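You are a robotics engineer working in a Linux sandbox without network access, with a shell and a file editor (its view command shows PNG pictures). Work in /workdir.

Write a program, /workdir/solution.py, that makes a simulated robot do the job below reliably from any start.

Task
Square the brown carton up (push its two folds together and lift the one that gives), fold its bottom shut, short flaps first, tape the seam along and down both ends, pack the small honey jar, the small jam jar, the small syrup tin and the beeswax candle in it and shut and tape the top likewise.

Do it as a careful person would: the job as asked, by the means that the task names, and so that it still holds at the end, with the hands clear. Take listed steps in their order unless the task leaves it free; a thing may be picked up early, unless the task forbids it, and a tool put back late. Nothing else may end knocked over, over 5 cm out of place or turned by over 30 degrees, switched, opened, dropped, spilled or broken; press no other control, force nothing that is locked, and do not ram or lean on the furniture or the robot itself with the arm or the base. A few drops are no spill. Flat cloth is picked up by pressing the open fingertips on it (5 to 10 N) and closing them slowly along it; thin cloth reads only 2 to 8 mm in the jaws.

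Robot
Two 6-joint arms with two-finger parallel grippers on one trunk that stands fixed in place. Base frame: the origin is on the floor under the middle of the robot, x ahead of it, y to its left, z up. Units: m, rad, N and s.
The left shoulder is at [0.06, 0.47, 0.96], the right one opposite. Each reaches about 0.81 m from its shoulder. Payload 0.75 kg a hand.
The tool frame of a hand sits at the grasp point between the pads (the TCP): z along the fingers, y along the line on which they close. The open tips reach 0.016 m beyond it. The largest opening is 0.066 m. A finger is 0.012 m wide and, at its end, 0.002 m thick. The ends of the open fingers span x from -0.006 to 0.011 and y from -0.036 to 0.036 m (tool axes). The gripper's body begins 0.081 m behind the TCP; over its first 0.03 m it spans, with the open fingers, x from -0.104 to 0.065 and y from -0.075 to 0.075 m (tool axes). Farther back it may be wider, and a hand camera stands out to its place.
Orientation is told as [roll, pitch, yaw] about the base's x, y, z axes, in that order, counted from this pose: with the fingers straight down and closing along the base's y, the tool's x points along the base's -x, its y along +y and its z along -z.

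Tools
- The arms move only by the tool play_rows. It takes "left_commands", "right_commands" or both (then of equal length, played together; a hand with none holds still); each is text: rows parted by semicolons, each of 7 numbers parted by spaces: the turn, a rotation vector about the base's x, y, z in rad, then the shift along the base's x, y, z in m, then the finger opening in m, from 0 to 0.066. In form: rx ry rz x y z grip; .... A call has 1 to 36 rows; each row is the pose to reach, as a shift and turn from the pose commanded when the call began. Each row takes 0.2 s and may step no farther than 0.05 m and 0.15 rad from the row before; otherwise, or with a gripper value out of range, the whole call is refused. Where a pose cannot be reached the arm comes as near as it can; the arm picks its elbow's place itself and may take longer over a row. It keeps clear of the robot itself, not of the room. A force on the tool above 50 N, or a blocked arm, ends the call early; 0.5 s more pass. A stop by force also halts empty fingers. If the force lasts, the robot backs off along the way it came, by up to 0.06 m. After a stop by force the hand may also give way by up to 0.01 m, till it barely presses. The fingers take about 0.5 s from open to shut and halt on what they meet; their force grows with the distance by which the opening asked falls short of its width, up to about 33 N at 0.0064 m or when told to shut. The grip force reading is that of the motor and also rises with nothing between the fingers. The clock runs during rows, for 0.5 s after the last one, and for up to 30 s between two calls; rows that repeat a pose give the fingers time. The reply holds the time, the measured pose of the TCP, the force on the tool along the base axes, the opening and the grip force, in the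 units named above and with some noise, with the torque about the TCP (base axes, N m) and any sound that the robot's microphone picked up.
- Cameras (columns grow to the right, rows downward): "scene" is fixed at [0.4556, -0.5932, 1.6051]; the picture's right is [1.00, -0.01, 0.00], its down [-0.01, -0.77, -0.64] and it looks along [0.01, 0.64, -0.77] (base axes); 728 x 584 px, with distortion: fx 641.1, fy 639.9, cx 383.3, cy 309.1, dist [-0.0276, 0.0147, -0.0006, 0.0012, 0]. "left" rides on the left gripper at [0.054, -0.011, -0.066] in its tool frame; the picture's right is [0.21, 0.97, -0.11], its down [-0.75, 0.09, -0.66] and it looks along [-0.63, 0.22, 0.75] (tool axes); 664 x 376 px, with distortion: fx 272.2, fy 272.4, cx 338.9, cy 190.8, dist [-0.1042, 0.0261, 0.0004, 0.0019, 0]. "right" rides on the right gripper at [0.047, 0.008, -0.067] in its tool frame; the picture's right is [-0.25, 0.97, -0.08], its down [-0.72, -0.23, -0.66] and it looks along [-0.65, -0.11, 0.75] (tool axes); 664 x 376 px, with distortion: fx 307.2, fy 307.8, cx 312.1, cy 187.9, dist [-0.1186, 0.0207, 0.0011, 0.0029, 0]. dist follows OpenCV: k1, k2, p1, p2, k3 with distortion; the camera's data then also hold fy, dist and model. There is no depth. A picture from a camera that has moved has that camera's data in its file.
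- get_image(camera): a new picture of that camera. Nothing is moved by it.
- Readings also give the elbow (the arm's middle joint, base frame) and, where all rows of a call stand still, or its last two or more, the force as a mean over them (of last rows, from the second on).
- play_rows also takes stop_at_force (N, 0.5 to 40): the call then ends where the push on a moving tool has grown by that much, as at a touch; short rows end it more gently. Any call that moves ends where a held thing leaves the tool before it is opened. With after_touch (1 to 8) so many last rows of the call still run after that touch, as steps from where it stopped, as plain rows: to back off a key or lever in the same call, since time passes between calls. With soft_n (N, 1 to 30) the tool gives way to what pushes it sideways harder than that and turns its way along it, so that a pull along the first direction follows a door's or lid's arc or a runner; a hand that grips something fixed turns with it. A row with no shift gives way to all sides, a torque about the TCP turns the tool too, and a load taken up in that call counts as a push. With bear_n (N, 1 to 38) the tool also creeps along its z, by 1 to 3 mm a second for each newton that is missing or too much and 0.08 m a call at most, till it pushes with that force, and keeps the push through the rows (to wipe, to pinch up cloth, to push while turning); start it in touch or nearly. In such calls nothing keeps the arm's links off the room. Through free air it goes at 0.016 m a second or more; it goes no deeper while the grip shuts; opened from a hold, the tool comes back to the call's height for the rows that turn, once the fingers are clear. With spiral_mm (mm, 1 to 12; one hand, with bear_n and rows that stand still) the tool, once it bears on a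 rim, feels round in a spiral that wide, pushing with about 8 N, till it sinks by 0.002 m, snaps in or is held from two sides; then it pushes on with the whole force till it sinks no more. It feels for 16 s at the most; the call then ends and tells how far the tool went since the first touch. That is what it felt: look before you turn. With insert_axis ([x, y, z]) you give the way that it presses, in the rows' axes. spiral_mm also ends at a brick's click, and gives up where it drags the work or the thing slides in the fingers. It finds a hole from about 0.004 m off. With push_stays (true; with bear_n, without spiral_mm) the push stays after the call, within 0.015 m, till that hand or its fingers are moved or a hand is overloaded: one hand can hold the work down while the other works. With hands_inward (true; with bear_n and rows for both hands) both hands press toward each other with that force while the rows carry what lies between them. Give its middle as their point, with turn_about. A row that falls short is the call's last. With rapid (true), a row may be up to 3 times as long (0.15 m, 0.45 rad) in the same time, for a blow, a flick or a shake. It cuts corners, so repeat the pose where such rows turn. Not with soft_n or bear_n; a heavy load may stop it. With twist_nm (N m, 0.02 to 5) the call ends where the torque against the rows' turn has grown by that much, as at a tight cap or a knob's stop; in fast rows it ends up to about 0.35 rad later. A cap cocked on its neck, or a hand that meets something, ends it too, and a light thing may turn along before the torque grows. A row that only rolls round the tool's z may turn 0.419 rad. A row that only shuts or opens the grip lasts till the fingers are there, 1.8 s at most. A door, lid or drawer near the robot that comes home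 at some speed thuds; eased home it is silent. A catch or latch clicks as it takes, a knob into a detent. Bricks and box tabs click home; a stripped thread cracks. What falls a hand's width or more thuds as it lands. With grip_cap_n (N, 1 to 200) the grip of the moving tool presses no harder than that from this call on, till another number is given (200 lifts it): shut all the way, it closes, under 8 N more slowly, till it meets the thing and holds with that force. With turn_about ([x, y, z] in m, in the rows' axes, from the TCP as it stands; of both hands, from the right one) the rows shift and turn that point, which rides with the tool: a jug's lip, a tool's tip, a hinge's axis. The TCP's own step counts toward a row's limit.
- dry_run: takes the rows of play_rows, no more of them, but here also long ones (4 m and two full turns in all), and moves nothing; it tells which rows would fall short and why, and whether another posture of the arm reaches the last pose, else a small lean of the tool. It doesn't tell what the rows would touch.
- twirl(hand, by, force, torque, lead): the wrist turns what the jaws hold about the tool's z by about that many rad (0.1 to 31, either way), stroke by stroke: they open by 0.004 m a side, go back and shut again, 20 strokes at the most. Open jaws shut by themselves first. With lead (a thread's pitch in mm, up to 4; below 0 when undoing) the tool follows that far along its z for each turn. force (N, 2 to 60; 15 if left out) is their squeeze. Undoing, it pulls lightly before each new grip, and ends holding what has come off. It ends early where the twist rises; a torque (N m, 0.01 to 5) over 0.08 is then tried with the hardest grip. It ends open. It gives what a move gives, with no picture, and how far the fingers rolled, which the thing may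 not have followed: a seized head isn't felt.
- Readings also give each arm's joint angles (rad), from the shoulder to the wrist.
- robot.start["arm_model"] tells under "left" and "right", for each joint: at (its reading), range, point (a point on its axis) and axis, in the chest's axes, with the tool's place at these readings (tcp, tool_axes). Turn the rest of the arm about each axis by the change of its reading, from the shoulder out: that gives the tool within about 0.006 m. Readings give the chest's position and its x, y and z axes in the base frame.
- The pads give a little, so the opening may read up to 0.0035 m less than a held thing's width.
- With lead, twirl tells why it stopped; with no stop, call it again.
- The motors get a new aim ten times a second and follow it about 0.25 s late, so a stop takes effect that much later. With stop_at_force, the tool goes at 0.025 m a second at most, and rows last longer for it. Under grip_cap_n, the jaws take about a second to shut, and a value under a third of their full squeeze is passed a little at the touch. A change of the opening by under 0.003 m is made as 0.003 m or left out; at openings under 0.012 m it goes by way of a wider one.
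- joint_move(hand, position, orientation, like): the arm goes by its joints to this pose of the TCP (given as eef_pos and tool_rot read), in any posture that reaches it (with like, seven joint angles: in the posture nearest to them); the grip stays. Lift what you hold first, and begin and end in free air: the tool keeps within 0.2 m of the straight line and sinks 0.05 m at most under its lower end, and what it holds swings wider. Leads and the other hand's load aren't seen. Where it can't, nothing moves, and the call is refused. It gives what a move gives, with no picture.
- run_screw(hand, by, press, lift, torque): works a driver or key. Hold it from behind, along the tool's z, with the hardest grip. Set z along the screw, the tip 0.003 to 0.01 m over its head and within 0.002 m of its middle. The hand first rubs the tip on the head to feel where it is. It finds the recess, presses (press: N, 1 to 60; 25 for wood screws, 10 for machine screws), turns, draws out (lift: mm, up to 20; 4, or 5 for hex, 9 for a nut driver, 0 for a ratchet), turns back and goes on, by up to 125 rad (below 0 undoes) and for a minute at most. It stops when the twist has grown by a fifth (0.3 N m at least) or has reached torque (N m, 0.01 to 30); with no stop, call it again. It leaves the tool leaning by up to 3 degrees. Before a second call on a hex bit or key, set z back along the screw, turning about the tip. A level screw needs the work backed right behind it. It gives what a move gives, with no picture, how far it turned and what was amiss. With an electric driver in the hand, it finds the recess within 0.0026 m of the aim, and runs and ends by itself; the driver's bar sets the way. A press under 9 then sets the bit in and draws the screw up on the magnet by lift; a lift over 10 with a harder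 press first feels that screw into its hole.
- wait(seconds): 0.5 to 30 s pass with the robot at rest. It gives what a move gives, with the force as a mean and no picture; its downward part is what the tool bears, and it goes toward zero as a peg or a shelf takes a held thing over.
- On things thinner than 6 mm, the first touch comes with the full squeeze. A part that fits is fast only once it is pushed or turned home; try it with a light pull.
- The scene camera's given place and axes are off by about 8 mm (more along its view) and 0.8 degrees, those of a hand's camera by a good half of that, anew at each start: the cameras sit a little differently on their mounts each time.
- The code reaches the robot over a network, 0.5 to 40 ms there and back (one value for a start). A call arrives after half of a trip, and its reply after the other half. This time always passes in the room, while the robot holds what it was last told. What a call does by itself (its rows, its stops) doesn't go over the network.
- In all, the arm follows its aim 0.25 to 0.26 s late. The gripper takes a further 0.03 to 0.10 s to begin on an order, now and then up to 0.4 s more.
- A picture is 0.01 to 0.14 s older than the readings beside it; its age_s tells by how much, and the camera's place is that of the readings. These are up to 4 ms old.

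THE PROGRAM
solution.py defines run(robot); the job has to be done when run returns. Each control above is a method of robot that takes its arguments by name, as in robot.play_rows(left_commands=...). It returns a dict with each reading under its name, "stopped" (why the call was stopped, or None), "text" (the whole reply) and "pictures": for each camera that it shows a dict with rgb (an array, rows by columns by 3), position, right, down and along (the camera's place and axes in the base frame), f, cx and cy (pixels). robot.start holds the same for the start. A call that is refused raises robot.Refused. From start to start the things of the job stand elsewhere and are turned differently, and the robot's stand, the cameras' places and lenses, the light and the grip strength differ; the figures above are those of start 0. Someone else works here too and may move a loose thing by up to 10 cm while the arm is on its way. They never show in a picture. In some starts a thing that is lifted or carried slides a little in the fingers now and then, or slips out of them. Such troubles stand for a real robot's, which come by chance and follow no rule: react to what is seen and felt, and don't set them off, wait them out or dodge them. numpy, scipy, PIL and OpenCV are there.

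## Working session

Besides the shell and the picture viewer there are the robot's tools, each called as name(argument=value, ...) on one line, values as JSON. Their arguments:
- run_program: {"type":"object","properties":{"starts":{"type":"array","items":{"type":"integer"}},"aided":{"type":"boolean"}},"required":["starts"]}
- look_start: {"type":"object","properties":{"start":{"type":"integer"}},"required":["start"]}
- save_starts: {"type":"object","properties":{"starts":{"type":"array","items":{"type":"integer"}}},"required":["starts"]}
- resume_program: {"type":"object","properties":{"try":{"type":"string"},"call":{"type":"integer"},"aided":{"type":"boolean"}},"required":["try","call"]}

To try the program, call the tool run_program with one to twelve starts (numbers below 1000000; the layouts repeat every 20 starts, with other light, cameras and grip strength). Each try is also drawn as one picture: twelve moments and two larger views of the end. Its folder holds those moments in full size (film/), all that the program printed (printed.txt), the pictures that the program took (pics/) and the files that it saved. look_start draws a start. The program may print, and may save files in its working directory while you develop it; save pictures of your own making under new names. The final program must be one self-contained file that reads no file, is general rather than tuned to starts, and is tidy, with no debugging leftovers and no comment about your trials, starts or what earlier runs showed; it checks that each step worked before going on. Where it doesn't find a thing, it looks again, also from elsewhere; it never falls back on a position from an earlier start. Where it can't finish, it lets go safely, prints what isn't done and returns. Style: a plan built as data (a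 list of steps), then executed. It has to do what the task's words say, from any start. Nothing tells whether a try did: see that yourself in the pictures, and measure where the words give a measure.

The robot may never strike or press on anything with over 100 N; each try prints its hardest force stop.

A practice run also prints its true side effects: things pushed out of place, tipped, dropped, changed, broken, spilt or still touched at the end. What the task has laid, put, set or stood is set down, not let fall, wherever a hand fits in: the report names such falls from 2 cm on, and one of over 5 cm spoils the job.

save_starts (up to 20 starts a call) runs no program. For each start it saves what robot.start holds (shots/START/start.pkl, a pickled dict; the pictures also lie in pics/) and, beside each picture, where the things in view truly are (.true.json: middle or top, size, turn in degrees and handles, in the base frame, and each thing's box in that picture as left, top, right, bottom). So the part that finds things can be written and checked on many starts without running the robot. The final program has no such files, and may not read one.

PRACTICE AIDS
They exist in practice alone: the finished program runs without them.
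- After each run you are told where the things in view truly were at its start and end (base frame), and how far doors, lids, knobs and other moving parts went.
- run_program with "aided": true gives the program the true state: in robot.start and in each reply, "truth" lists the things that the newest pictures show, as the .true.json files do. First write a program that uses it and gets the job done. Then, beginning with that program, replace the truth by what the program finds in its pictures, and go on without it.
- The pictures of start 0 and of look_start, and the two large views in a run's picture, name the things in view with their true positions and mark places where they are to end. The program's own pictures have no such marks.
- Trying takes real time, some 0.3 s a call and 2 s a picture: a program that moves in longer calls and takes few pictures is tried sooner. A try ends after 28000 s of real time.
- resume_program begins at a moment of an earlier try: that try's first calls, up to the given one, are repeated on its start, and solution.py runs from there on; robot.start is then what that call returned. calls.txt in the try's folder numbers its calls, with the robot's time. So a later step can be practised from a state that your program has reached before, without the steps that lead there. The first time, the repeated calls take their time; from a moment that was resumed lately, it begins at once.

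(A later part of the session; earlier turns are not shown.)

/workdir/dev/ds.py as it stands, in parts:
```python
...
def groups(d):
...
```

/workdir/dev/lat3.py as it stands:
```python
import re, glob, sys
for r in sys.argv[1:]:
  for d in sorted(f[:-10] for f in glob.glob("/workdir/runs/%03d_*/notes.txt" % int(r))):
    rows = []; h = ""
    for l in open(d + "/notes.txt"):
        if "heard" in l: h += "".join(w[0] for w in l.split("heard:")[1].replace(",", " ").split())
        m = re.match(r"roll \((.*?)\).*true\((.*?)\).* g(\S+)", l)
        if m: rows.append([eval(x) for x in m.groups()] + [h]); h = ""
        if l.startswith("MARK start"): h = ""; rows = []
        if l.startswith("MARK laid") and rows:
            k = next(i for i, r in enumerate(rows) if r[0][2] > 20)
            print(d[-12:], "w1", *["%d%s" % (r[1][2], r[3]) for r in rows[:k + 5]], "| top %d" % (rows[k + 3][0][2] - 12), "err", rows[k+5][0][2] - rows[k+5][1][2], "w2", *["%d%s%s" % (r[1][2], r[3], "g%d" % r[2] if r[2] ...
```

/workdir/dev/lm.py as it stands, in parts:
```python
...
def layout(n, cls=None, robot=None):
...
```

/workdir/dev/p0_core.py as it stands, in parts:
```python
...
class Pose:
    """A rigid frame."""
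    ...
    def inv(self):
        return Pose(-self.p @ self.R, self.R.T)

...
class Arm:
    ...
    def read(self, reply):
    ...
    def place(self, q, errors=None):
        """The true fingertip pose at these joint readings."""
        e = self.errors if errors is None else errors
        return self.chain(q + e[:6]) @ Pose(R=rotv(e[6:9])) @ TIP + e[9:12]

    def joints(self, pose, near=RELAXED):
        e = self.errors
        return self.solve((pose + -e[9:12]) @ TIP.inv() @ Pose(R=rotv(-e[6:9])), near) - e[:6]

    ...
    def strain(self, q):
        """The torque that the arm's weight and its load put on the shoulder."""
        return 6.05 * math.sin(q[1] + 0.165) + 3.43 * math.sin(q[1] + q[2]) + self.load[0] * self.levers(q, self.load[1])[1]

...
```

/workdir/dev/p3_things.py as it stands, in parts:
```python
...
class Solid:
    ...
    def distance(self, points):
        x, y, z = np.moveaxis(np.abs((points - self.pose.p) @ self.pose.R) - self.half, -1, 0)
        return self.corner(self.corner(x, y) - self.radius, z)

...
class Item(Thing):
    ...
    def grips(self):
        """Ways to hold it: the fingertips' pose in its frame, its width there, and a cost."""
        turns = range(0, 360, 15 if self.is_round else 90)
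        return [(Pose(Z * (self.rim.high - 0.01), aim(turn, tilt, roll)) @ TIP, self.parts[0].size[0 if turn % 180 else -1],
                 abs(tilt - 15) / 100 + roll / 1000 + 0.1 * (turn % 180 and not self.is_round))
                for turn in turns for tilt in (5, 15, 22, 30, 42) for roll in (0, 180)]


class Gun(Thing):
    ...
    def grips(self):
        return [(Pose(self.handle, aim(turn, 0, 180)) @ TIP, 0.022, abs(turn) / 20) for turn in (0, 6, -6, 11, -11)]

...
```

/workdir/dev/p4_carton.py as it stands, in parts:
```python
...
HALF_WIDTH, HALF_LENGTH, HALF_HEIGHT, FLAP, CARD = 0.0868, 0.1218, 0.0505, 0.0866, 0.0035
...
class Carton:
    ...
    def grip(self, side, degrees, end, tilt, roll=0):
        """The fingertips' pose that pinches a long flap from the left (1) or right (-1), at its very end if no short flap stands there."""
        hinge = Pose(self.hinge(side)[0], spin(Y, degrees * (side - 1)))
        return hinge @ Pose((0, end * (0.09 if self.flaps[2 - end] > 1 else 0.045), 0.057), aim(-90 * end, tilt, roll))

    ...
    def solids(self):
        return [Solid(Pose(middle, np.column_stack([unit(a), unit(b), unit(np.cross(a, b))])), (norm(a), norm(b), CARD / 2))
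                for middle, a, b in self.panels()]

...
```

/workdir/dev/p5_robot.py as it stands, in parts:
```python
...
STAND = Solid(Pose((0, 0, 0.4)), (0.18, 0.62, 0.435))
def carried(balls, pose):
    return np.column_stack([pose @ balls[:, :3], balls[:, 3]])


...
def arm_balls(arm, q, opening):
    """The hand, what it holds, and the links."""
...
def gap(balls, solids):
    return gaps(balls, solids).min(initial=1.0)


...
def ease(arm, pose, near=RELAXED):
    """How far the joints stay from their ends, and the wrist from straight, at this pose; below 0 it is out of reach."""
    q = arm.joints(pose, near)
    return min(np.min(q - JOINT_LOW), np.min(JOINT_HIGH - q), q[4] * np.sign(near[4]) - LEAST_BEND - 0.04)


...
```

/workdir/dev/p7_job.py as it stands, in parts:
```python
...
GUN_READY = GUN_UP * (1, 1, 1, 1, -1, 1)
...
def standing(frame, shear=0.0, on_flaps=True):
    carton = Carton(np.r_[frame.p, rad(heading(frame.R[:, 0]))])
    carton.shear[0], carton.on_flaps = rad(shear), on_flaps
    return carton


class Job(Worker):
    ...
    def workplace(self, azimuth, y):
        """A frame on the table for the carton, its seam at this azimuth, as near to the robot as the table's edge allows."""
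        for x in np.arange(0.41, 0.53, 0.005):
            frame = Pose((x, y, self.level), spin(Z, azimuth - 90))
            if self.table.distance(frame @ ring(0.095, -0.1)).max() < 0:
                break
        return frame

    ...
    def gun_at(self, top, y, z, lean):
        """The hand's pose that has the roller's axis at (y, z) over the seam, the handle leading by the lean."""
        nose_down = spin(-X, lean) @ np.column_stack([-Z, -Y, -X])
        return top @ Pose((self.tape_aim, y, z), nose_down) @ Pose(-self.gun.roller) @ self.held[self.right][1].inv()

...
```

```bash
cd /workdir/dev; sed -n 1,175p p3_things.py
```

```text
# ---------------------------------------------------------------- loose things

def colour_classes(tones):
    redness, yellowness, light = np.moveaxis(tones, -1, 0)
    return {"red": redness - 0.5 * yellowness > 0.5,
            "yellow": (redness + yellowness + 0.6 * light.clip(0) > 0.95) & (yellowness > redness) & (redness > 0),
            "green": (redness < -0.13) & (yellowness > 0.05),
            "white": greyness(tones) & (light > 0.15)}


def ring(radius, height, x=0.0, y=0.0, count=12):
    angles = np.arange(count) * 2 * np.pi / count
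    return np.column_stack([x + radius * np.cos(angles), y + radius * np.sin(angles), np.full(count, height)])


def stroke(start, end, count=8):
    return np.linspace(start, end, count)


class Solid:
    """A box; with a radius, grown by that much round its upright edges."""

    def __init__(self, pose, half, radius=0.0):
        self.pose, self.half, self.radius = pose, np.array(half, float), radius

    def distance(self, points):
        x, y, z = np.moveaxis(np.abs((points - self.pose.p) @ self.pose.R) - self.half, -1, 0)
        return self.corner(self.corner(x, y) - self.radius, z)

    def hides(self, points, eye):
        """Whether the lines from the eye to the points pass through its box."""
        start, ways = self.pose.inv() @ eye, (points - eye) @ self.pose.R + 1e-9
        ends = np.stack([(self.half - start) / ways, (-self.half - start) / ways])
        enter, leave = ends.min(axis=0).max(axis=-1), ends.max(axis=0).min(axis=-1)
        return (0 < enter) & (enter < leave) & (leave < 1 - 0.003 / np.linalg.norm(ways, axis=-1))

    @staticmethod
    def corner(a, b):
        return np.where((a > 0) & (b > 0), np.hypot(a, b), np.maximum(a, b))


def in_sight(points, eye, solids):
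    return ~np.any([solid.hides(points, eye) for solid in solids], axis=0)


class Part:
    """An upright part of a thing: a box of size (length, width), or a cylinder of size (diameter,)."""

    def __init__(self, size, low, high, x=0.0, y=0.0, shows=True):
        self.size, self.low, self.high, self.middle, self.shows = size, low, high, vec(x, y, 0), shows
        if len(size) == 1:
            self.corners = ring(size[0] * 0.503, 0, x, y, 28)
        else:
            ends = self.middle + vec(*size, 0) / 2 * [(1, 1, 0), (-1, 1, 0), (-1, -1, 0), (1, -1, 0), (1, 1, 0)]
            self.corners = np.vstack([stroke(a, b, round(norm(b - a) / 0.006) + 1)[1:] for a, b in zip(ends, ends[1:])])

    def solid(self, frame):
        pose, height = frame @ Pose(self.middle + Z * (self.low + self.high) / 2), self.high - self.low
        if len(self.size) == 1:
            return Solid(pose, (0, 0, height / 2), self.size[0] / 2)
        return Solid(pose, vec(*self.size, height) / 2)

    def outline(self, eye):
        """Points on the edges that show from the eye, each with the ways along the edge and out from it."""
        along = np.roll(self.corners, -1, axis=0) - self.corners
        middles = self.corners + along / 2
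        along /= np.linalg.norm(along, axis=1, keepdims=True)
        out = np.cross(along, Z)
        facing = np.sum((eye - middles) * out, axis=1) > 0
        rows = [np.hstack([middles + Z * self.high, along, out])[facing | (eye[2] > self.high)],
                np.hstack([middles + Z * self.low, along, out])[facing | (eye[2] < self.low)]]
        for i in np.flatnonzero(facing != np.roll(facing, 1)):
            rows += [np.r_[self.corners[i] + Z * z, Z, out[i]] for z in np.arange(self.low + 0.004, self.high - 0.002, 0.006)]
        return np.vstack(rows)


class Thing:
    """Something that stands on the table. Probes (colour, weight, points) find it; its parts' edges place it exactly."""

    least_score = 0.6

    def __init__(self, name, probes, parts=(), yaws=(0,), rim=None):
        self.name, self.probes, self.parts, self.yaws, self.rim = name, probes, parts, yaws, rim
        self.place = self.home = None

    @property
    def frame(self):
        return table_frame(self.place)

    def solids(self):
        return [] if self.place is None else [part.solid(self.frame) for part in self.parts]


class Leaflet(Thing):
    """The leaning board; its place is the middle of its lower edge."""

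    def solids(self):
        return [] if self.place is None else [Solid(self.frame @ Pose(R=spin(Y, 36)) @ Pose((0.05, 0, 0.165)), (0.05, 0.22, 0.165))]


class Item(Thing):
    """Something to pack. Its first part is its body; the rim is that of the part which shows most from above."""

    weight, vantage = 1.3, Pose(Z * -0.08)

    def __init__(self, name, colour, top_weight, parts, yaws=(0,), rim=0):
        probes = [(colour, 0.4, ring(0.018, 0.03)), (colour, top_weight, ring(0.014, 0.062)), (colour, -0.3, ring(0.045, 0.03))]
        super().__init__(name, probes, parts, yaws, parts[rim])
        size, self.height = parts[0].size, parts[-1].high
        self.is_round, self.least_score = len(size) == 1, 0.48 if top_weight < 0 else 0.66
        self.balls = vec(*((side * (size[0] - size[-1]) * 0.6, 0, z, size[-1] / 2)
                           for side in (-1, 1) for z in (size[-1] / 2, self.height - size[-1] / 2)))

    def grips(self):
        """Ways to hold it: the fingertips' pose in its frame, its width there, and a cost."""
        turns = range(0, 360, 15 if self.is_round else 90)
        return [(Pose(Z * (self.rim.high - 0.01), aim(turn, tilt, roll)) @ TIP, self.parts[0].size[0 if turn % 180 else -1],
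                 abs(tilt - 15) / 100 + roll / 1000 + 0.1 * (turn % 180 and not self.is_round))
                for turn in turns for tilt in (5, 15, 22, 30, 42) for roll in (0, 180)]


class Gun(Thing):
    """The tape gun; x runs from the handle to the nose, z is up as it lies."""

    weight, vantage = 4.4, Pose((0.04, 0, -0.08), spin(Y, 28))
    is_round, handle, roller, plate = False, vec(-0.05, -0.0168, 0.029), vec(0.1415, -0.0505, 0.029), vec(0.1, -0.03, 0)
    balls = vec(*((x, -0.0168, 0.029, 0.018) for x in np.linspace(-0.14, -0.04, 5)), *np.c_[ring(0.027, 0.029, 0.037, 0.0095, 6), [0.03] * 6],
                (0.105, -0.03, 0.029, 0.029), (0.1415, -0.0505, 0.015, 0.014), (0.1415, -0.0505, 0.042, 0.014))

    def __init__(self):
        super().__init__(
            "tape gun",
            [("red", 0.35, ring(0.026, 0.055, 0.037, 0.0095)), ("yellow", 0.3, ring(0.045, 0.055, 0.037, 0.0095)),
             ("red", 0.35, stroke((-0.145, -0.0168, 0.03), (-0.04, -0.0168, 0.03)))],
            [Part((0.12, 0.022), 0.013, 0.045, -0.0935, -0.0168), Part((0.106,), 0.005, 0.053, 0.037, 0.0095),
             Part((0.073,), 0.053, 0.054, 0.037, 0.0095), Part((0.075, 0.07), 0, 0.056, 0.116, -0.03, shows=False)],
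            range(0, 360, 5))

    def grips(self):
        return [(Pose(self.handle, aim(turn, 0, 180)) @ TIP, 0.022, abs(turn) / 20) for turn in (0, 6, -6, 11, -11)]

    def sagged(self, degrees):
        return Pose(self.handle, spin(Y, degrees)) @ Pose(-self.handle)


def make_things():
    honey = Item("honey jar", "yellow", -0.3, [Part((0.052,), 0.001, 0.054), Part((0.049,), 0.060, 0.068)], rim=1)
    jam = Item("jam jar", "red", -0.3, [Part((0.052,), 0.001, 0.048), Part((0.049,), 0.054, 0.062)], rim=1)
    tin = Item("syrup tin", "green", 0.2, [Part((0.052, 0.036), 0.001, 0.062), Part((0.02,), 0.066, 0.071)], range(0, 180, 10))
    candle = Item("candle", "yellow", 0.2, [Part((0.0448,), 0.001, 0.055)])
    leaflet = Leaflet("leaflet", [("white", 1.0, stroke((0.015, -0.2, 0.01), (0.015, 0.2, 0.01), 40)),
                                  ("white", -1.0, stroke((-0.012, -0.2, 0.0), (-0.012, 0.2, 0.0), 40)),
                                  ("white", -0.3, stroke((0.01, -0.225, 0.01), (0.01, 0.225, 0.01), 2))], yaws=range(-60, 61, 3))
    return (honey, jam, tin, candle), Gun(), leaflet


class Votes:
    """Maps of the table that tell, for a height over it, what the views agree on there."""

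    CELL = 0.003

    def __init__(self, views, level, screens=(), low=(0.14, -0.78), high=(0.92, 0.78)):
        self.views, self.maps = views, {}
        self.grid = lattice(*(np.arange(a, b, self.CELL) for a, b in zip(low, high)), [level])[:, :, 0]
        self.open = [in_sight(self.grid + Z * 0.045, view.pose.p, screens) for view in views]

    def layer(self, height):
        """The share of each colour, and under "edge" the way that edges run, as a complex number of twice their angle."""
        if height not in self.maps:
            sums, seen = {}, 0
            for view, is_open in zip(self.views, self.open):
                pixels = view.project((self.grid + Z * height).astype(np.float32))
                (ux, vx), (uy, vy) = (np.moveaxis(np.gradient(pixels, axis=axis), -1, 0) for axis in (0, 1))
```

```bash
cd /workdir/dev; ls ../runs/102_start314/; for n in 1346 1195 223; do sed -n ${n}p ../solution.py; done; grep -n "again\|MARK\|TROUBLE" ../runs/102_start314/notes.txt | cut -c1-150 | tail -12; cat lm.py | head -60
```

```text
calls.txt
film
film.png
looks.pkl
marks.pkl
notes.txt
pics
printed.txt
solution.py
trace.txt
truth.pkl
            self.travel(arm, expected @ thing.vantage, opening)
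        self.go({arm: path + path[-1:]}, by_joints=True, step=0.045 * pace, turn=0.14 * pace)
                legs = {arm: self.leg(arm, *now[arm][:2], ends[arm][0], count, by_joints) for arm in paths}
9:MARK parked call 68 t=104.5
25:MARK square_up call 86 t=138.9
32:MARK stand_up call 92 t=156.4
48:MARK fold_first call 105 t=179.9
49:MARK across call 105 t=179.9
83:MARK fold_long call 129 t=243.1
92:MARK aslant call 138 t=262.7
93:TROUBLE tape the bottom [1899, 1780, 2213, 1346, 1195, 223] the right arm does not reach [ 0.41  -0.44   0.828] (joints [ 0.14  0.03  2.47 -0.47  0
97:MARK aslant call 148 t=278.7
98:TROUBLE tape the bottom [1899, 1780, 2213, 1346, 1195, 223] the right arm does not reach [ 0.41  -0.44   0.828] (joints [ 0.14  0.03  2.47 -0.47  0
102:MARK aslant call 158 t=294.9
103:TROUBLE tape the bottom [1899, 1780, 2213, 1346, 1195, 223] the right arm does not reach [ 0.41  -0.44   0.828] (joints [ 0.14  0.03  2.47 -0.47  
"""offline job on a true layout"""
exec(open("/workdir/dev/w.py").read())
LAY = pickle.load(open("/workdir/dev/lay.pkl", "rb"))
EDGE = {0: (334, -30, 9), 1: (245, -51, -2), 2: (212, -60, -6), 3: (281, 7, 13), 4: (236, -8, 8), 5: (243, -116, -9), 6: (280, 11, 10), 7: (222, -71, -1), 8: (286, -35, -4), 9: (238, -55, -7), 14: (250, -50, 0), 16: (250, -50, 0)}
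def layout(n, cls=None, robot=None):
    r = robot or State(); r.start = pickle.load(open(f"/workdir/shots/{n}/start.pkl", "rb")); j = (cls or Job)(r); T = LAY[n]; F = flat_frame(T); j.level = z = F.p[2]
    j.flat.place = np.r_[F.p, rad(heading(F.R[:, 0]))]
    for th in (*j.items, j.gun):
        t = [t for k, t in T.items() if th.name in k][0]; th.place = np.r_[t["centre"][:2], z, rad(t["yaw"])]
    t = T.get("carton leaflet", dict(centre=[0.84, 0, 0], yaw=-69) if n == 0 else dict(centre=[0.8, 0, 0], yaw=-90)); j.leaflet.place = np.r_[(np.array(t["centre"]) - spin(Z, t["yaw"] + 90) @ X * 0.103)[:2], z, rad(t["yaw"] + 90)]
    if n in EDGE: x, y, a = EDGE[n]; j.table = Solid(Pose((x / 1e3, y / 1e3, z - 0.4), spin(Z, a)) @ Pose(X * 0.35), (0.35, 0.6, 0.4))
    else: j.table = state(list(records(rdir(53, 100 + n) + "/marks.pkl"))[-1]["state"]).table; j.table.pose.p[2] = z - 0.4
    g = lattice(np.arange(0.14, 0.92, 0.015), np.arange(-0.78, 0.78, 0.015), [z]).reshape(-1, 3); j.spots = g[(j.table.distance(g - Z * 0.1) < -0.055)]
    return j
```

```bash
cd /workdir/dev; python3 lat3.py 102 | cut -c1-260; for s in 304 400 401 402 403 405 406; do grep -h "^tape\|TROUBLE" ../runs/102_start$s/notes.txt | cut -c1-110 | sed "s/^/$s /"; done
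```

```text
102_start304 w1 -42 -44r -30 -14r 30 11r 11rr 12rrrr -6 | top -6 err 3 w2 -10r -25r -45r 67s
102_start304 w1 -44 -48r -32 -15 30 12sr 12rr 13rrrr -3 | top -5 err -1 w2 -7r -23 -24r -43r 71s
102_start304 w1 -43 -45r -33 -15r 28 12r 12rr 13rrrr -4 | top -5 err 0 w2 -10 -13r -26r -47r 69s
102_start400 w1 -40 -44r -26 -9 33 10r 10rr 9rrrr -9 | top -4 err 7 w2 -13 -15r -28r -51r 64s
102_start400 w1 -44 -45 -47r -32r -17r 31 12r 11rr 12rrrr -6 | top -2 err 3 w2 -12 -14r -28r -49r 66s
102_start401 w1 -47r -33 -14 30 10sr 10rr 10rrrr -8 | top -1 err 6 w2 -16g-1 -20g-4 -19g-7 -19g-10 -17g-13 -13g-14 -11rg-16 -28rg-17 -48rg-18 66sg-4
102_start401 w1 -47 -51r -39 -21 29 10sr 9rr 10rrrr -9 | top -1 err 7 w2 -18g-1 -21g-4 -19g-8 -15g-11 -15g-14 -12rg-16 -24rg-16 -45rg-16 65sg-4
102_start401 w1 -44r -32 -14 29 10r 10rr 10rrrr -10 | top -1 err 7 w2 -16g-1 -22g-4 -16g-7 -17g-10 -16g-13 -12g-14 -11rg-16 -29rg-18 -48rg-19 68sg-1
102_start401 w1 -50 -57rsr -42sr -26 28 11sr 11rr 11rrrrr -9 | top -3 err 7 w2 -20g-1 -30g-6 -23g-10 -21g-14 -17g-16 -12rg-16 -25rg-16 -38g-16 -38g-16 63sg-4
102_start401 w1 -48 -56rsr -43 -24 28 11sr 11rr 11rrrr -10 | top -1 err 6 w2 -18g-1 -28g-6 -21g-10 -18g-14 -12g-16 -12rg-16 -26rg-17 -38g-17 -39g-17 64rsg-4
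102_start401 w1 -49 -56rsr -46 -26 27 11sr 11rr 11rrrr -10 | top -1 err 7 w2 -21g-1 -33g-7 -29g-11 -21g-14 -19rg-16 -26rg-16 -40g-16 -40g-16 63sg-4
102_start402 w1 -48 -52r -37 -18 24 10sr 11rr 12rrrr -5 | top -2 err 5 w2 -14r -27r -47r 64s
102_start402 w1 -41 -42r -29 -9 30 12sr 11rr -1rrrr -14 | top -15 err 9 w2 -18 -18 -19r -31r -51r 58s
102_start402 w1 -41 -43 -44r -32r -14r 30 12r 12rr -2rrrr -13 | top -16 err 8 w2 -17 -19 -18r -31 -50 57
102_start402 w1 -38 -42 -43 -41 -24 23 14 15 15 -7 | top -4 err 0 w2 -11 -10 -12 -23 -37 67
102_start402 w1 -31 -35 -38 -38 -19 27 14 14 7 -11 | top -14 err 5 w2 -14 -13 -12 -26 -32 69
102_start402 w1 -25 -28 -30 -31 -16 31 15 16 11 -11 | top -16 err 6 w2 -15 -14 -11 -25 -28 74
102_start403 w1 -41 -44r -27 -8 32 11sr 10rr 9rrrrr -6 | top -4 err 3 w2 -11g-1 -14rg-2 -27rg-2 -46rg-4 66sg-4
102_start403 w1 -37r -19 -4 35 11r 11rr 9rrrrr -8 | top -4 err 3 w2 -13g-1 -15rg-2 -28rg-2 -51rg-4 65sg-4
102_start403 w1 -42 -45r -28 -12r 32 12r 11rr 13rrrrr -7 | top -2 err 1 w2 -10r -24 -30rg-1 -47rg-1 67sg-1
102_start405 w1 -40 -41r -28 -14 30 10sr 11rr 11rrrr -5 | top -2 err 4 w2 -15g-1 -25g-6 -22g-9 -15rg-11 -25rg-12 -44rg-13 62sg-10
102_start405 w1 -49 -50r -39 -22 19 11sr 10rr 11rrrr -6 | top -2 err 6 w2 -20g-2 -20g-6 -18g-8 -15g-9 -15rg-11 -33rg-15 -47rg-16 61sg-11
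102_start406 w1 -40 -40r -25 -8r 31 11r 11rr 10rrrr -8r | top -2 err 1 w2 -10r -25r -46r 68s
102_start406 w1 -43r -27r -10 32 12sr 12rr 12rrrr -6 | top -1 err 1 w2 -10r -25 -30r -44r 70s
102_start406 w1 -41r -26 -11r 30 12r 12rr 12rrrr -6 | top 0 err -1 w2 -9r -23r -43r 70s
304 tape ######################### aim 0.0047
304 tape ...###################### aim 0.0055
304 TROUBLE tape the top [] the tape has gaps
304 tape ######################### aim 0.0059
400 tape ######################### aim 0.0052
400 tape ######################### aim 0.0053
401 tape ...###################### aim 0.0035
401 TROUBLE tape the bottom [] the tape has gaps
401 tape ...###################### aim 0.0019
401 TROUBLE tape the bottom [] the tape has gaps
401 tape ######################### aim 0.0004
401 tape ...###################### aim 0.0040
401 TROUBLE tape the top [] the tape has gaps
401 tape ...###################### aim 0.0031
401 TROUBLE tape the top [] the tape has gaps
401 tape ...###################### aim 0.0021
401 TROUBLE tape the top [] the tape has gaps
402 TROUBLE square the carton up [1550, 1525, 1512, 233, 271, 2171, 1173] the move was stopped in row 1 (left hand
402 tape ...###################### aim 0.0048
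402 TROUBLE tape the bottom [] the tape has gaps
402 tape ...###################### aim 0.0046
402 TROUBLE tape the bottom [] the tape has gaps
402 tape ######################### aim 0.0048
402 tape ......................... aim 0.0092
402 TROUBLE tape the top [] the tape has gaps
402 tape ......................... aim 0.0141
402 TROUBLE tape the top [] the tape has gaps
402 tape ......................... aim 0.0205
402 TROUBLE tape the top [] the tape has gaps
403 tape ...###################### aim 0.0048
403 TROUBLE tape the bottom [] the tape has gaps
403 tape ######################### aim 0.0047
403 tape ######################### aim 0.0055
405 TROUBLE tape the bottom [1899, 1781, 233, 271, 2171, 1173] the move was stopped in row 7 (right hand): the hel
405 tape #..###################### aim 0.0047
405 TROUBLE tape the bottom [] the tape has gaps
405 tape #..###################### aim 0.0041
405 TROUBLE tape the bottom [] the tape has gaps
406 tape ######################### aim 0.0042
406 tape ##.###################### aim 0.0052
406 TROUBLE tape the top [] the tape has gaps
406 tape ######################### aim 0.0055
```

```bash
cd /workdir/dev; ./wl 102_start401 4 7; echo; ./wl 102_start403 2 6; echo; ./wl 102_start405 2 7
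```

```text
(4,-134,-40) F(7,-9,-12) true(1,-136,-50) slip(3,3,1)(-1,2) carton(0,0,0) g0 
(2,-133,-45) F(6,-10,-11) true(1,-135,-57) slip(4,4,0)(0,3) carton(0,0,0) g1 rip, snap, rip
(2,-134,-34) F(8,-9,-12) true(3,-136,-42) slip(3,3,0)(0,2) carton(0,0,0) g4 snap, rip
(2,-134,-20) F(9,-9,-13) true(2,-135,-26) slip(3,2,0)(0,1) carton(0,0,0) g8 
(8,-107,32) F(10,-3,-9) true(12,-108,28) slip(3,1,-1)(1,1) carton(0,-2,0) g0 
(6,-107,14) F(3,-1,12) true(5,-106,11) slip(3,0,1)(0,0) carton(0,-2,0) g0 snap, rip
(2,-45,12) F(2,-3,2) true(2,-43,11) slip(1,0,1)(0,0) carton(0,-2,0) g0 rip, rip


(4,-128,-38) F(9,-7,-10) true(-4,-135,-37) slip(-2,3,4)(-1,-1) carton(0,4,0) g1 rip
(5,-127,-17) F(-1,-1,-11) true(-2,-136,-19) slip(-3,4,3)(-1,0) carton(0,4,0) g0 
(6,-126,-1) F(0,-1,-12) true(-2,-136,-4) slip(-3,5,4)(-1,1) carton(0,4,0) g0 
(7,-106,34) F(11,-3,-6) true(1,-106,35) slip(-1,4,3)(-1,1) carton(1,-5,0) g0 
(2,-108,11) F(0,-1,9) true(-6,-107,11) slip(-1,4,3)(-1,0) carton(1,-5,0) g0 rip
(2,-43,11) F(10,-1,4) true(-7,-43,11) slip(0,4,4)(-2,1) carton(1,-5,0) g0 rip, rip


(4,-134,-38) F(9,-11,-10) true(-3,-137,-49) slip(6,3,-1)(-2,2) carton(2,4,0) g0 
(4,-133,-39) F(7,-10,-10) true(-3,-136,-50) slip(6,3,-2)(-2,2) carton(2,4,0) g0 rip
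(4,-131,-24) F(0,-4,-12) true(-2,-138,-39) slip(6,5,-2)(-2,3) carton(2,4,0) g1 
(5,-133,-11) F(1,-4,-12) true(-3,-137,-22) slip(6,4,-2)(-3,2) carton(2,4,0) g2 
(6,-105,32) F(10,-4,-6) true(4,-108,19) slip(13,1,-3)(-1,0) carton(2,1,0) g0 
(8,-107,23) F(1,1,13) true(3,-108,11) slip(12,1,-2)(-1,0) carton(2,1,0) g0 snap, rip
(1,-44,12) F(8,-2,4) true(4,-46,10) slip(2,1,-4)(0,0) carton(2,1,0) g0 rip, rip
```

```bash
cd /workdir/dev; cat lat3.py; python3 - <<'E'
import re,glob
out=[]
for f in sorted(glob.glob('/workdir/runs/09[5-9]_*/notes.txt')+glob.glob('/workdir/runs/10[0-2]_*/notes.txt')):
    L=[l for l in open(f) if l.startswith('roll')]
    prev=None
    for l in L:
        m=re.match(r'roll \((-?\d+),(-?\d+),(-?\d+)\).*?true\((-?\d+),(-?\d+),(-?\d+)\).*carton\((-?\d+),(-?\d+)',l)
        if not m: continue
        v=list(map(int,m.groups()))
        if prev and -60<prev[1]<-30 and v[1]>90: out.append((v[4],v[1],v[7],f.split('/')[-2][-3:]))
        prev=v
print(sorted(out))
E
```

```text
import re, glob, sys
for r in sys.argv[1:]:
  for d in sorted(f[:-10] for f in glob.glob("/workdir/runs/%03d_*/notes.txt" % int(r))):
    rows = []; h = ""
    for l in open(d + "/notes.txt"):
        if "heard" in l: h += "".join(w[0] for w in l.split("heard:")[1].replace(",", " ").split())
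        m = re.match(r"roll \((.*?)\).*true\((.*?)\).* g(\S+)", l)
        if m: rows.append([eval(x) for x in m.groups()] + [h]); h = ""
        if l.startswith("MARK start"): h = ""; rows = []
        if l.startswith("MARK laid") and rows:
            k = next(i for i, r in enumerate(rows) if r[0][2] > 20)
            print(d[-12:], "w1", *["%d%s" % (r[1][2], r[3]) for r in rows[:k + 5]], "| top %d" % (rows[k + 3][0][2] - 12), "err", rows[k+5][0][2] - rows[k+5][1][2], "w2", *["%d%s%s" % (r[1][2], r[3], "g%d" % r[2] if r[2] else "") for r in rows[k + 5:]]); rows = []
[(105, 121, 12, '308'), (105, 122, 13, '303'), (107, 121, 11, '406'), (108, 122, 13, '315'), (109, 117, -2, '401'), (109, 117, 2, '309'), (109, 118, 5, '213'), (109, 120, -1, '310'), (110, 117, 0, '401'), (111, 117, 0, '401'), (111, 117, 1, '309'), (111, 117, 1, '405'), (111, 121, 7, '403'), (112, 116, 1, '319'), (112, 118, 3, '311'), (112, 119, 3, '319'), (112, 121, 6, '400'), (113, 115, -4, '400'), (113, 117, -1, '401'), (113, 119, 1, '316'), (114, 117, 0, '317'), (114, 123, 4, '308'), (115, 116, -1, '319'), (115, 117, 0, '406'), (115, 118, -1, '317'), (115, 119, 0, '317'), (115, 119, 2, '402'), (115, 124, 7, '403'), (116, 115, -2, '308'), (116, 116, -1, '406'), (116, 117, -2, '316'), (116, 119, 0, '401'), (116, 120, -1, '401'), (117, 118, -4, '311'), (117, 119, -3, '304'), (117, 119, -3, '304'), (117, 120, -2, '405'), (117, 121, -3, '304'), (118, 118, -4, '403'), (118, 118, -1, '402'), (119, 121, -4, '304'), (119, 122, -4, '304'), (119, 122, -3, '304'), (131, 127, -8, '402'), (133, 125, -7, '402'), (134, 127, -10, '402'), (138, 124, -9, '402')]
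```

```bash
cd /workdir/dev; ./wl 102_start402 3 17; echo; ./wl 102_start402 4 12
```

```text
(5,-130,-38) F(10,-10,-10) true(-2,-136,-41) slip(1,3,1)(-2,0) carton(1,4,0) g0 
(4,-129,-37) F(10,-11,-9) true(-2,-135,-43) slip(2,3,1)(-2,1) carton(1,4,0) g0 
(3,-128,-39) F(8,-11,-9) true(-4,-135,-44) slip(0,4,1)(-2,1) carton(1,5,0) g0 rip
(4,-127,-25) F(-2,-4,-12) true(-5,-135,-32) slip(1,4,1)(-2,1) carton(1,5,0) g0 rip
(4,-127,-6) F(0,-6,-12) true(-3,-136,-14) slip(0,4,1)(-2,2) carton(1,5,0) g0 rip
(7,-105,33) F(13,-4,-5) true(0,-107,30) slip(2,3,0)(-2,1) carton(1,-4,0) g0 
(5,-107,14) F(1,-1,11) true(-1,-107,12) slip(1,3,0)(-2,1) carton(1,-5,0) g0 rip
(3,-44,12) F(10,-2,2) true(-4,-43,12) slip(0,3,1)(-2,0) carton(1,-5,0) g0 rip, rip
(0,127,-4) F(-4,-3,-2) true(-7,134,-2) slip(-1,2,1)(-2,0) carton(2,-10,0) g-0 rip, rip, rip, rip
(7,149,-5) F(2,2,0) true(0,157,-13) slip(0,2,1)(-2,0) carton(2,-10,10) g-0 
again L(30,-9,56) e(-6,-18,59) F(0,-15,31) R(22,315,149) e(0,0,5) F(2,1,0) kb=90 fb=90 lb=90 lw 
(7,125,-9) F(10,10,-10) true(-1,133,-17) slip(-1,2,2)(-2,0) carton(2,-9,10) g-0 
(6,124,-9) F(11,11,-9) true(0,132,-19) slip(0,2,1)(-1,0) carton(2,-9,10) g-0 
(6,123,-9) F(7,10,-9) true(-2,132,-18) slip(1,2,2)(-2,0) carton(2,-9,10) g-0 rip
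(7,122,-19) F(2,5,0) true(0,133,-31) slip(0,1,2)(-1,-1) carton(2,-9,10) g-0 
(7,122,-39) F(1,5,0) true(-3,132,-50) slip(0,1,3)(-2,-1) carton(2,-9,10) g-0 
(9,170,67) F(0,1,-10) true(3,179,57) slip(0,1,1)(-1,-1) carton(2,-9,10) g-0 


(7,-134,-29) F(6,-8,-5) true(-33,-138,-38) slip(10,3,13)(-11,1) carton(1,6,0) g0 
(5,-133,-30) F(5,-8,-6) true(-36,-138,-42) slip(10,4,13)(-11,2) carton(1,6,0) g0 
(3,-130,-31) F(4,-8,-4) true(-41,-138,-43) slip(9,4,14)(-12,2) carton(1,6,0) g0 
(0,-128,-29) F(8,-11,-13) true(-47,-137,-41) slip(9,5,14)(-13,2) carton(1,6,0) g1 
(1,-128,-12) F(7,-11,-13) true(-46,-138,-24) slip(8,5,14)(-13,2) carton(1,6,0) g1 
(7,-106,33) F(11,-3,-9) true(-29,-110,23) slip(11,3,11)(-10,1) carton(1,-1,0) g0 
(9,-108,22) F(3,-2,12) true(-29,-108,14) slip(10,1,12)(-11,0) carton(1,-1,0) g0 
(3,-44,11) F(10,-2,2) true(-39,-45,15) slip(-1,2,13)(-12,0) carton(1,-1,0) g0 
(2,118,8) F(-7,-6,4) true(-44,118,15) slip(-3,3,14)(-13,1) carton(1,-1,0) g-0 
(8,148,-7) F(2,2,-1) true(-40,155,-7) slip(-2,2,15)(-12,0) carton(2,-5,4) g-0 
again L(30,-11,57) e(-3,-24,56) F(0,-20,27) R(23,323,157) e(1,0,3) F(1,2,0) kb=90 kt=53 fb=90 f 
(7,124,-11) F(11,11,-12) true(-32,142,-11) slip(-2,2,16)(-13,0) carton(-9,-14,4) g-0 
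```

```bash
cd /workdir/dev; grep -n "^sagged\|^straight\|^hoisted\|^put tape\|^picked tape\|^again . \(True\|False\) ta\|^settled" ../runs/102_start402/notes.txt | cut -c1-140
```

```text
108:again 2 True ta0.95/84(1,2,0)
109:picked tape gun right w0.022 score 0.95 33.4
114:sagged (8,30,94) F(-9,-2,-6) true(28,23,94) slip(3,3,-6)(6,0) carton(0,2,0) g0
117:straight (8,31,94) F(-9,-1,-6) true(3,27,93) slip(2,2,1)(-2,0) carton(0,2,0) g0
118:settled L(36,25,191) e(7,-2,-3) F(4,-13,-1) R(23,63,335) e(1,1,4) F(-9,-1,-6) kb=52 fb=46 lb=87 lw=90 rb=88
149:hoisted 0.0000 (385,-669,933) F(10,0,-6) true(-425,-377,-134) slip(-8,1,-46)(45,0) carton(406,-63,922) g0
150:put tape gun (-2,-1,0)
160:again 2 True ta0.95/83(2,2,1)
161:picked tape gun right w0.022 score 0.95 32.7
166:sagged (6,30,94) F(-10,-5,-7) true(33,23,93) slip(3,2,-8)(8,0) carton(1,4,0) g0
169:straight (6,32,94) F(-11,-3,-7) true(3,25,93) slip(2,2,0)(-1,0) carton(1,4,0) g0
170:settled L(34,25,191) e(7,-2,-4) F(3,-9,-1) R(22,65,336) e(0,1,4) F(-11,-3,-7) kb=90 fb=90 lb=90 lw=90 rb=90
203:hoisted 0.0000 (386,-668,932) F(10,0,-6) true(-424,-394,-111) slip(-2,1,-36)(38,0) carton(408,-64,922) g0
204:put tape gun (0,0,0)
214:again 2 True ta0.95/84(1,2,0)
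215:picked tape gun right w0.022 score 0.95 32.5
220:sagged (6,28,91) F(-9,-3,-6) true(28,22,90) slip(3,2,-7)(6,0) carton(1,3,0) g0
223:straight (6,28,91) F(-11,-3,-5) true(0,23,90) slip(2,2,0)(-2,0) carton(1,3,0) g0
224:settled L(34,22,189) e(6,-2,-4) F(3,0,-6) R(22,61,332) e(0,-1,1) F(-11,-3,-5) kb=90 fb=90 lb=90 lw=90 rb=90
258:hoisted 0.0000 (387,-668,933) F(10,-1,-6) true(-424,-376,-130) slip(-4,2,-43)(44,0) carton(413,-67,922) g0
259:put tape gun (-1,-1,-1)
418:again 2 True ta0.95/47(6,2,0)
419:picked tape gun right w0.022 score 0.95 33.1
424:sagged (9,31,93) F(1,0,0) true(126,36,117) slip(3,2,-37)(35,0) carton(0,2,0) g0
427:straight (8,32,91) F(-1,0,0) true(4,25,85) slip(7,2,1)(-1,0) carton(0,2,0) g0
428:settled L(37,26,190) e(5,-3,-3) F(4,-12,-4) R(23,65,333) e(1,2,1) F(-1,0,0) kb=90 kt=46 fb=90 ft=52 lb=90 lt=87 lw=90 rb=90 rt=88
454:hoisted 0.0000 (385,-667,934) F(10,0,-5) true(-408,-361,-64) slip(-12,2,-56)(48,0) carton(411,-78,837) g0
455:put tape gun (-1,0,-1)
465:again 2 True ta0.95/82(1,2,1)
466:picked tape gun right w0.022 score 0.95 33.1
471:sagged (13,30,94) F(2,-2,1) true(21,26,94) slip(1,2,-2)(2,0) carton(0,2,0) g0
474:straight (12,31,93) F(0,-1,1) true(9,27,93) slip(2,2,0)(-1,0) carton(0,2,0) g0
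475:settled L(40,25,194) e(3,0,-3) F(3,0,-6) R(26,65,335) e(0,3,3) F(0,-1,1) kb=90 kt=53 fb=90 ft=52 lb=90 lt=88 lw=90 rb=90 rt=88
502:hoisted 0.0000 (390,-666,931) F(10,-1,-5) true(-387,-380,-39) slip(-1,2,-42)(40,0) carton(413,-98,837) g0
503:put tape gun (0,0,-1)
521:again 2 True ta0.95/84(1,2,1)
522:picked tape gun right w0.022 score 0.95 33.1
527:sagged (16,31,94) F(1,-1,1) true(21,25,94) slip(1,3,-1)(1,0) carton(0,2,0) g0
530:straight (15,31,93) F(-1,0,1) true(14,29,92) slip(1,1,0)(-1,0) carton(0,2,0) g0
531:settled L(45,26,191) e(6,-2,-3) F(4,-12,-5) R(30,64,334) e(0,1,3) F(-1,0,1) kb=90 kt=52 fb=90 ft=53 lb=90 lt=88 lw=90 rb=90 rt=88
558:hoisted 0.0000 (393,-667,932) F(11,0,-6) true(-404,-377,-49) slip(-3,2,-45)(44,1) carton(410,-81,837) g0
559:put tape gun (0,-1,0)
```

```bash
cd /workdir/dev; sed -n 428,440p ../runs/102_start402/notes.txt | cut -c1-170; ./wl 102_start402 5 8; ./wl 102_start402 6 4; cat m3
```

```text
settled L(37,26,190) e(5,-3,-3) F(4,-12,-4) R(23,65,333) e(1,2,1) F(-1,0,0) kb=90 kt=46 fb=90 ft=52 lb=90 lt=87 lw=90 rb=90 rt=88
    (0,-2,0) yaw-0 sh-1/0
easiest astride (0, 38) 0.2
held L(-1,23,56) e(-9,-24,52) F(-2,-7,28) R(31,-336,162) e(9,6,44) F(-16,17,21) kb=90 kt=90 fb=90 ft=90 lb=90 lt=90 lw=90 rb=90 rt=90
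    (-1,-6,0) yaw0 sh-1/-0
MARK start call 578 t=1206.4
roll (7,-134,-29) F(6,-8,-5) true(-33,-138,-38) slip(10,3,13)(-11,1) carton(1,6,0) g0
roll (5,-133,-30) F(5,-8,-6) true(-36,-138,-42) slip(10,4,13)(-11,2) carton(1,6,0) g0
roll (3,-130,-31) F(4,-8,-4) true(-41,-138,-43) slip(9,4,14)(-12,2) carton(1,6,0) g0
roll (0,-128,-29) F(8,-11,-13) true(-47,-137,-41) slip(9,5,14)(-13,2) carton(1,6,0) g1
roll (1,-128,-12) F(7,-11,-13) true(-46,-138,-24) slip(8,5,14)(-13,2) carton(1,6,0) g1
roll (7,-106,33) F(11,-3,-9) true(-29,-110,23) slip(11,3,11)(-10,1) carton(1,-1,0) g0
roll (9,-108,22) F(3,-2,12) true(-29,-108,14) slip(10,1,12)(-11,0) carton(1,-1,0) g0
(11,-131,-26) F(4,-7,-6) true(-32,-138,-31) slip(7,2,13)(-12,0) carton(0,8,0) g0 
(8,-129,-28) F(1,-4,-2) true(-34,-138,-35) slip(6,2,13)(-12,1) carton(0,8,0) g0 
(8,-128,-28) F(2,-8,-3) true(-34,-139,-38) slip(5,4,13)(-12,2) carton(0,8,0) g0 
(5,-126,-28) F(7,-11,-14) true(-38,-138,-38) slip(6,4,13)(-12,2) carton(0,8,0) g0 
(5,-125,-10) F(8,-11,-13) true(-40,-138,-19) slip(5,4,13)(-13,2) carton(0,8,0) g0 
(11,-104,32) F(12,-4,-9) true(-28,-108,27) slip(7,3,12)(-11,1) carton(0,-2,0) g0 
(10,-108,18) F(4,-2,12) true(-31,-107,14) slip(7,1,12)(-12,0) carton(0,-2,0) g0 
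(6,-42,10) F(8,-1,1) true(-40,-40,14) slip(0,1,14)(-13,0) carton(0,-2,0) g0 

(16,-128,-23) F(6,-4,-3) true(-25,-137,-25) slip(3,2,12)(-12,0) carton(1,8,0) g0 
(15,-127,-24) F(3,-5,-3) true(-25,-138,-28) slip(3,2,11)(-11,0) carton(1,8,0) g0 
(12,-126,-26) F(2,-5,-1) true(-28,-138,-30) slip(2,3,11)(-11,1) carton(1,8,0) g0 
(10,-124,-26) F(8,-11,-13) true(-33,-138,-31) slip(1,3,12)(-12,1) carton(1,8,0) g0 

#!/bin/bash
cd /workdir/dev; . ./all.sh; (V=1 python3 mj.py "$ALL" $(seq 0 9) > /tmp/a.txt 2>&1 & V=1 python3 mj.py "$ALL" $(seq 10 19) > /tmp/b.txt 2>&1; wait); cat /tmp/a.txt /tmp/b.txt | awk '/^    packing/{p=p" "$3 substr($4,1,1)} /^[0-9A-Z]/{if($2=="ok")printf "%s:%s; ",$1,p; else print "\n"substr($0,1,170),p; p=""}'
```

```bash
cd /workdir/dev; cat > st1.py <<'E'
exec(open("/workdir/dev/lm.py").read())
def probe(j, az, y, x=None, on_flaps=False, lean=-50, out=0.04):
    R = j.right; grip = j.gun.grips()[0][0]; held = grip.inv(); j.held[R] = (j.gun, held, 0.022); R.bulk = carried(j.gun.balls, held); j.tape_aim = 0.005
    F = j.workplace(az, y)
    if x: F.p[0] += x
    top = standing(F, 0, on_flaps).frame @ Pose(Z * (HALF_HEIGHT + CARD / 2)); end = HALF_LENGTH + 0.014
    st = [(-end - out, -0.035, lean), (-end, -0.045, lean), (-end, 0.01, lean), (-0.107, 0.034, 0), (-0.107, 0.0, 0), (0.12, 0.0, 28), (end + 0.015, 0.01, 65), (end - 0.01, -0.055, 65), (0.16, -0.055, 60), (0.17, -0.04, 30), (0.17, 0.07, 30)]
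    P = [j.gun_at(top, *s) for s in st]
    e = [ease(R, p, GUN_READY) for p in P]; B = [arm_balls(R, R.joints(p, GUN_READY), 0.022) for p in P]
    return e, [gap(b, j.leaflet.solids()) for b in B], [gap(b, [STAND]) for b in B], B, [R.strain(R.joints(p, GUN_READY)) for p in P]
if __name__ == "__main__":
    j = layout(2); e, l, s, B, _ = probe(j, 133, -0.07); print(np.round(e, 2), np.round(l, 3), np.round(s, 3), sep="\n")
    b = B[8]; i = np.argmin(STAND.distance(b[:, :3]) - b[:, 3]); print(i, b[i]); b = B[0]; i = np.argsort(j.leaflet.solids()[0].distance(b[:, :3]) - b[:, 3])[:4]; print(i, b[i])
    for n in (2, 9, 11, 19):
        j = layout(n); print(n, j.leaflet.place.round(2))
        for az in (133, 127, 121, 115):
            print("  ", az, " | ".join("%5.2f %3d %3d" % (min(e), min(l) * 1e3, min(s) * 1e3) for e, l, s, *_ in (probe(j, az, y) for y in (-0.13, -0.10, -0.07, -0.04, -0.01))))
E
python3 st1.py
```

```text
[0.42 0.44 0.58 0.51 0.61 0.69 0.43 0.33 0.32 0.61 0.62]
[-0.022 -0.004  0.028  0.143  0.123  0.275  0.302  0.265  0.293  0.304  0.343]
[ 0.255  0.24   0.259  0.253  0.227  0.124  0.041 -0.024 -0.009  0.08   0.115]
4 [0.124 0.106 0.842 0.016]
[27 26 28 25] [[ 0.632 -0.3    0.812  0.03 ]
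 [ 0.618 -0.285  0.795  0.03 ]
 [ 0.629 -0.297  0.839  0.03 ]
 [ 0.6   -0.267  0.804  0.03 ]]
2 [ 0.59 -0.24  0.73 -0.09]
   133  0.41 -26 -23 |  0.39 -24 -23 |  0.32 -22 -23 |  0.23 -20 -23 |  0.13 -17 -23
   127  0.38  -7 -23 |  0.30  -5 -23 |  0.21  -3 -23 |  0.10  -1 -23 | -0.06   0 -23
   121  0.29  12 -13 |  0.20  15 -13 |  0.08  17 -13 | -0.10  19 -13 | -0.28  21 -14
   115  0.18  33  -2 |  0.06  36  -2 | -0.15  38  -2 | -0.28  40  -2 | -0.28  42  -2
9 [ 0.62 -0.05  0.74 -0.26]
   133  0.44  12 -13 |  0.42  -9 -13 |  0.34 -19 -13 |  0.26 -35 -13 |  0.15 -28 -13
   127  0.40  35 -13 |  0.32  16 -13 |  0.24   0 -13 |  0.13 -14 -13 | -0.03 -13 -13
   121  0.31  58 -12 |  0.22  40 -12 |  0.10  22 -12 | -0.08  13 -12 | -0.27   5 -12
   115  0.20  76   4 |  0.08  62   4 | -0.12  46   4 | -0.27  36   4 | -0.26  29   5
11 [ 0.63 -0.08  0.74 -0.28]
   133  0.45 -11  -9 |  0.42 -23  -9 |  0.35 -31  -9 |  0.26 -24  -9 |  0.16 -17  -9
   127  0.41  14  -9 |  0.33   1  -9 |  0.24 -12  -9 |  0.13  -9  -9 | -0.02  -2  -9
   121  0.32  39  -9 |  0.23  23  -9 |  0.11  13  -9 | -0.07   9  -9 | -0.26  14  -9
   115  0.21  62   7 |  0.09  46   7 | -0.11  39   7 | -0.26  31   7 | -0.25  33   7
19 [ 0.63 -0.05  0.74 -0.14]
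   133  0.43  29 -15 |  0.41  13 -15 |  0.34  -2 -15 |  0.25  -4 -15 |  0.15  -1 -15
   127  0.40  54 -15 |  0.32  36 -15 |  0.23  24 -15 |  0.12  15 -15 | -0.04  16 -15
   121  0.30  77 -13 |  0.21  59 -13 |  0.10  48 -13 | -0.08  38 -13 | -0.27  36 -14
   115  0.20  99   2 |  0.08  83   2 | -0.13  70   2 | -0.27  65   2 | -0.26  58   3
```

```bash
cd /workdir/dev; ./wl 102_start401 4 22 | tail -6; ./wl 102_start401 3 22 | tail -5;  ./wl 102_start304 2 22 | tail -5; ./wl 102_start406 3 22 | tail -4; grep -h TEXT ../runs/10[0-2]_*/notes.txt | grep -v "heard" | sed 's/TEXT [0-9]* //; s/[0-9.]\+/N/g' | cut -c1-140 | sort | uniq -c | sort -rn | head; ls ../runs/102_start401/film
```

```text
(6,134,-9) F(-9,-7,-1) true(7,137,-12) slip(-1,-2,1)(1,0) carton(0,-2,3) g-16 rip
(6,133,-21) F(-7,-3,1) true(9,136,-25) slip(-1,-2,1)(1,1) carton(0,-2,3) g-16 rip
(7,134,-35) F(-10,-6,6) true(8,136,-38) slip(-1,-2,1)(1,0) carton(0,-2,3) g-16 
(7,134,-34) F(-2,6,5) true(8,136,-38) slip(-1,-2,1)(1,0) carton(0,-2,3) g-16 
(8,181,63) F(2,1,-10) true(10,187,63) slip(-4,-3,1)(1,0) carton(0,-2,3) g-4 snap

(4,133,-10) F(-6,-2,-2) true(-2,136,-11) slip(-2,-2,3)(0,1) carton(1,-1,1) g-16 rip
(4,131,-26) F(2,8,0) true(-5,135,-29) slip(-2,-3,4)(-1,0) carton(1,-1,1) g-18 rip
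(2,130,-44) F(0,7,1) true(-4,135,-48) slip(-2,-3,3)(-1,0) carton(1,-1,1) g-19 rip
(6,172,68) F(2,1,-9) true(6,183,68) slip(-4,-5,1)(2,-1) carton(1,-1,1) g-1 snap

(6,132,-24) F(-8,-6,1) true(3,136,-23) slip(-3,5,2)(-1,0) carton(0,-3,5) g-0 
(6,131,-24) F(-1,3,-1) true(2,136,-24) slip(-3,4,2)(-1,0) carton(0,-3,5) g-0 rip
(6,131,-42) F(-7,-4,2) true(3,135,-43) slip(-2,4,2)(-1,-1) carton(0,-3,5) g-0 rip
(9,169,71) F(-1,1,-10) true(6,171,71) slip(-3,5,1)(-1,-1) carton(0,-3,5) g-0 snap

(7,135,-23) F(-7,-3,0) true(5,136,-23) slip(1,1,3)(0,0) carton(0,-1,0) g-0 rip
(7,135,-43) F(-7,-4,1) true(3,135,-43) slip(1,1,3)(-1,0) carton(0,-1,0) g-0 rip
(9,170,70) F(0,0,-10) true(6,172,70) slip(0,2,3)(-1,-1) carton(0,-1,0) g-0 snap

      2 stopped in row N (right hand): the held thing left the tool; the commanded pose is now the measured one
      2 right hand out of reach, approached as far as the arm can: row N (row N: the arm would meet the robot's body; short by N m and N rad)
      1 stopped in row N (left hand): the force on the tool passed its limit at N N (the readings are from after the stop); the commanded pose is no
00_0s.png
01_115s.png
02_292s.png
03_534s.png
04_745s.png
05_853s.png
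06_999s.png
07_1120s.png
08_1172s.png
09_1311s.png
10_1471s.png
11_1617s.png
```

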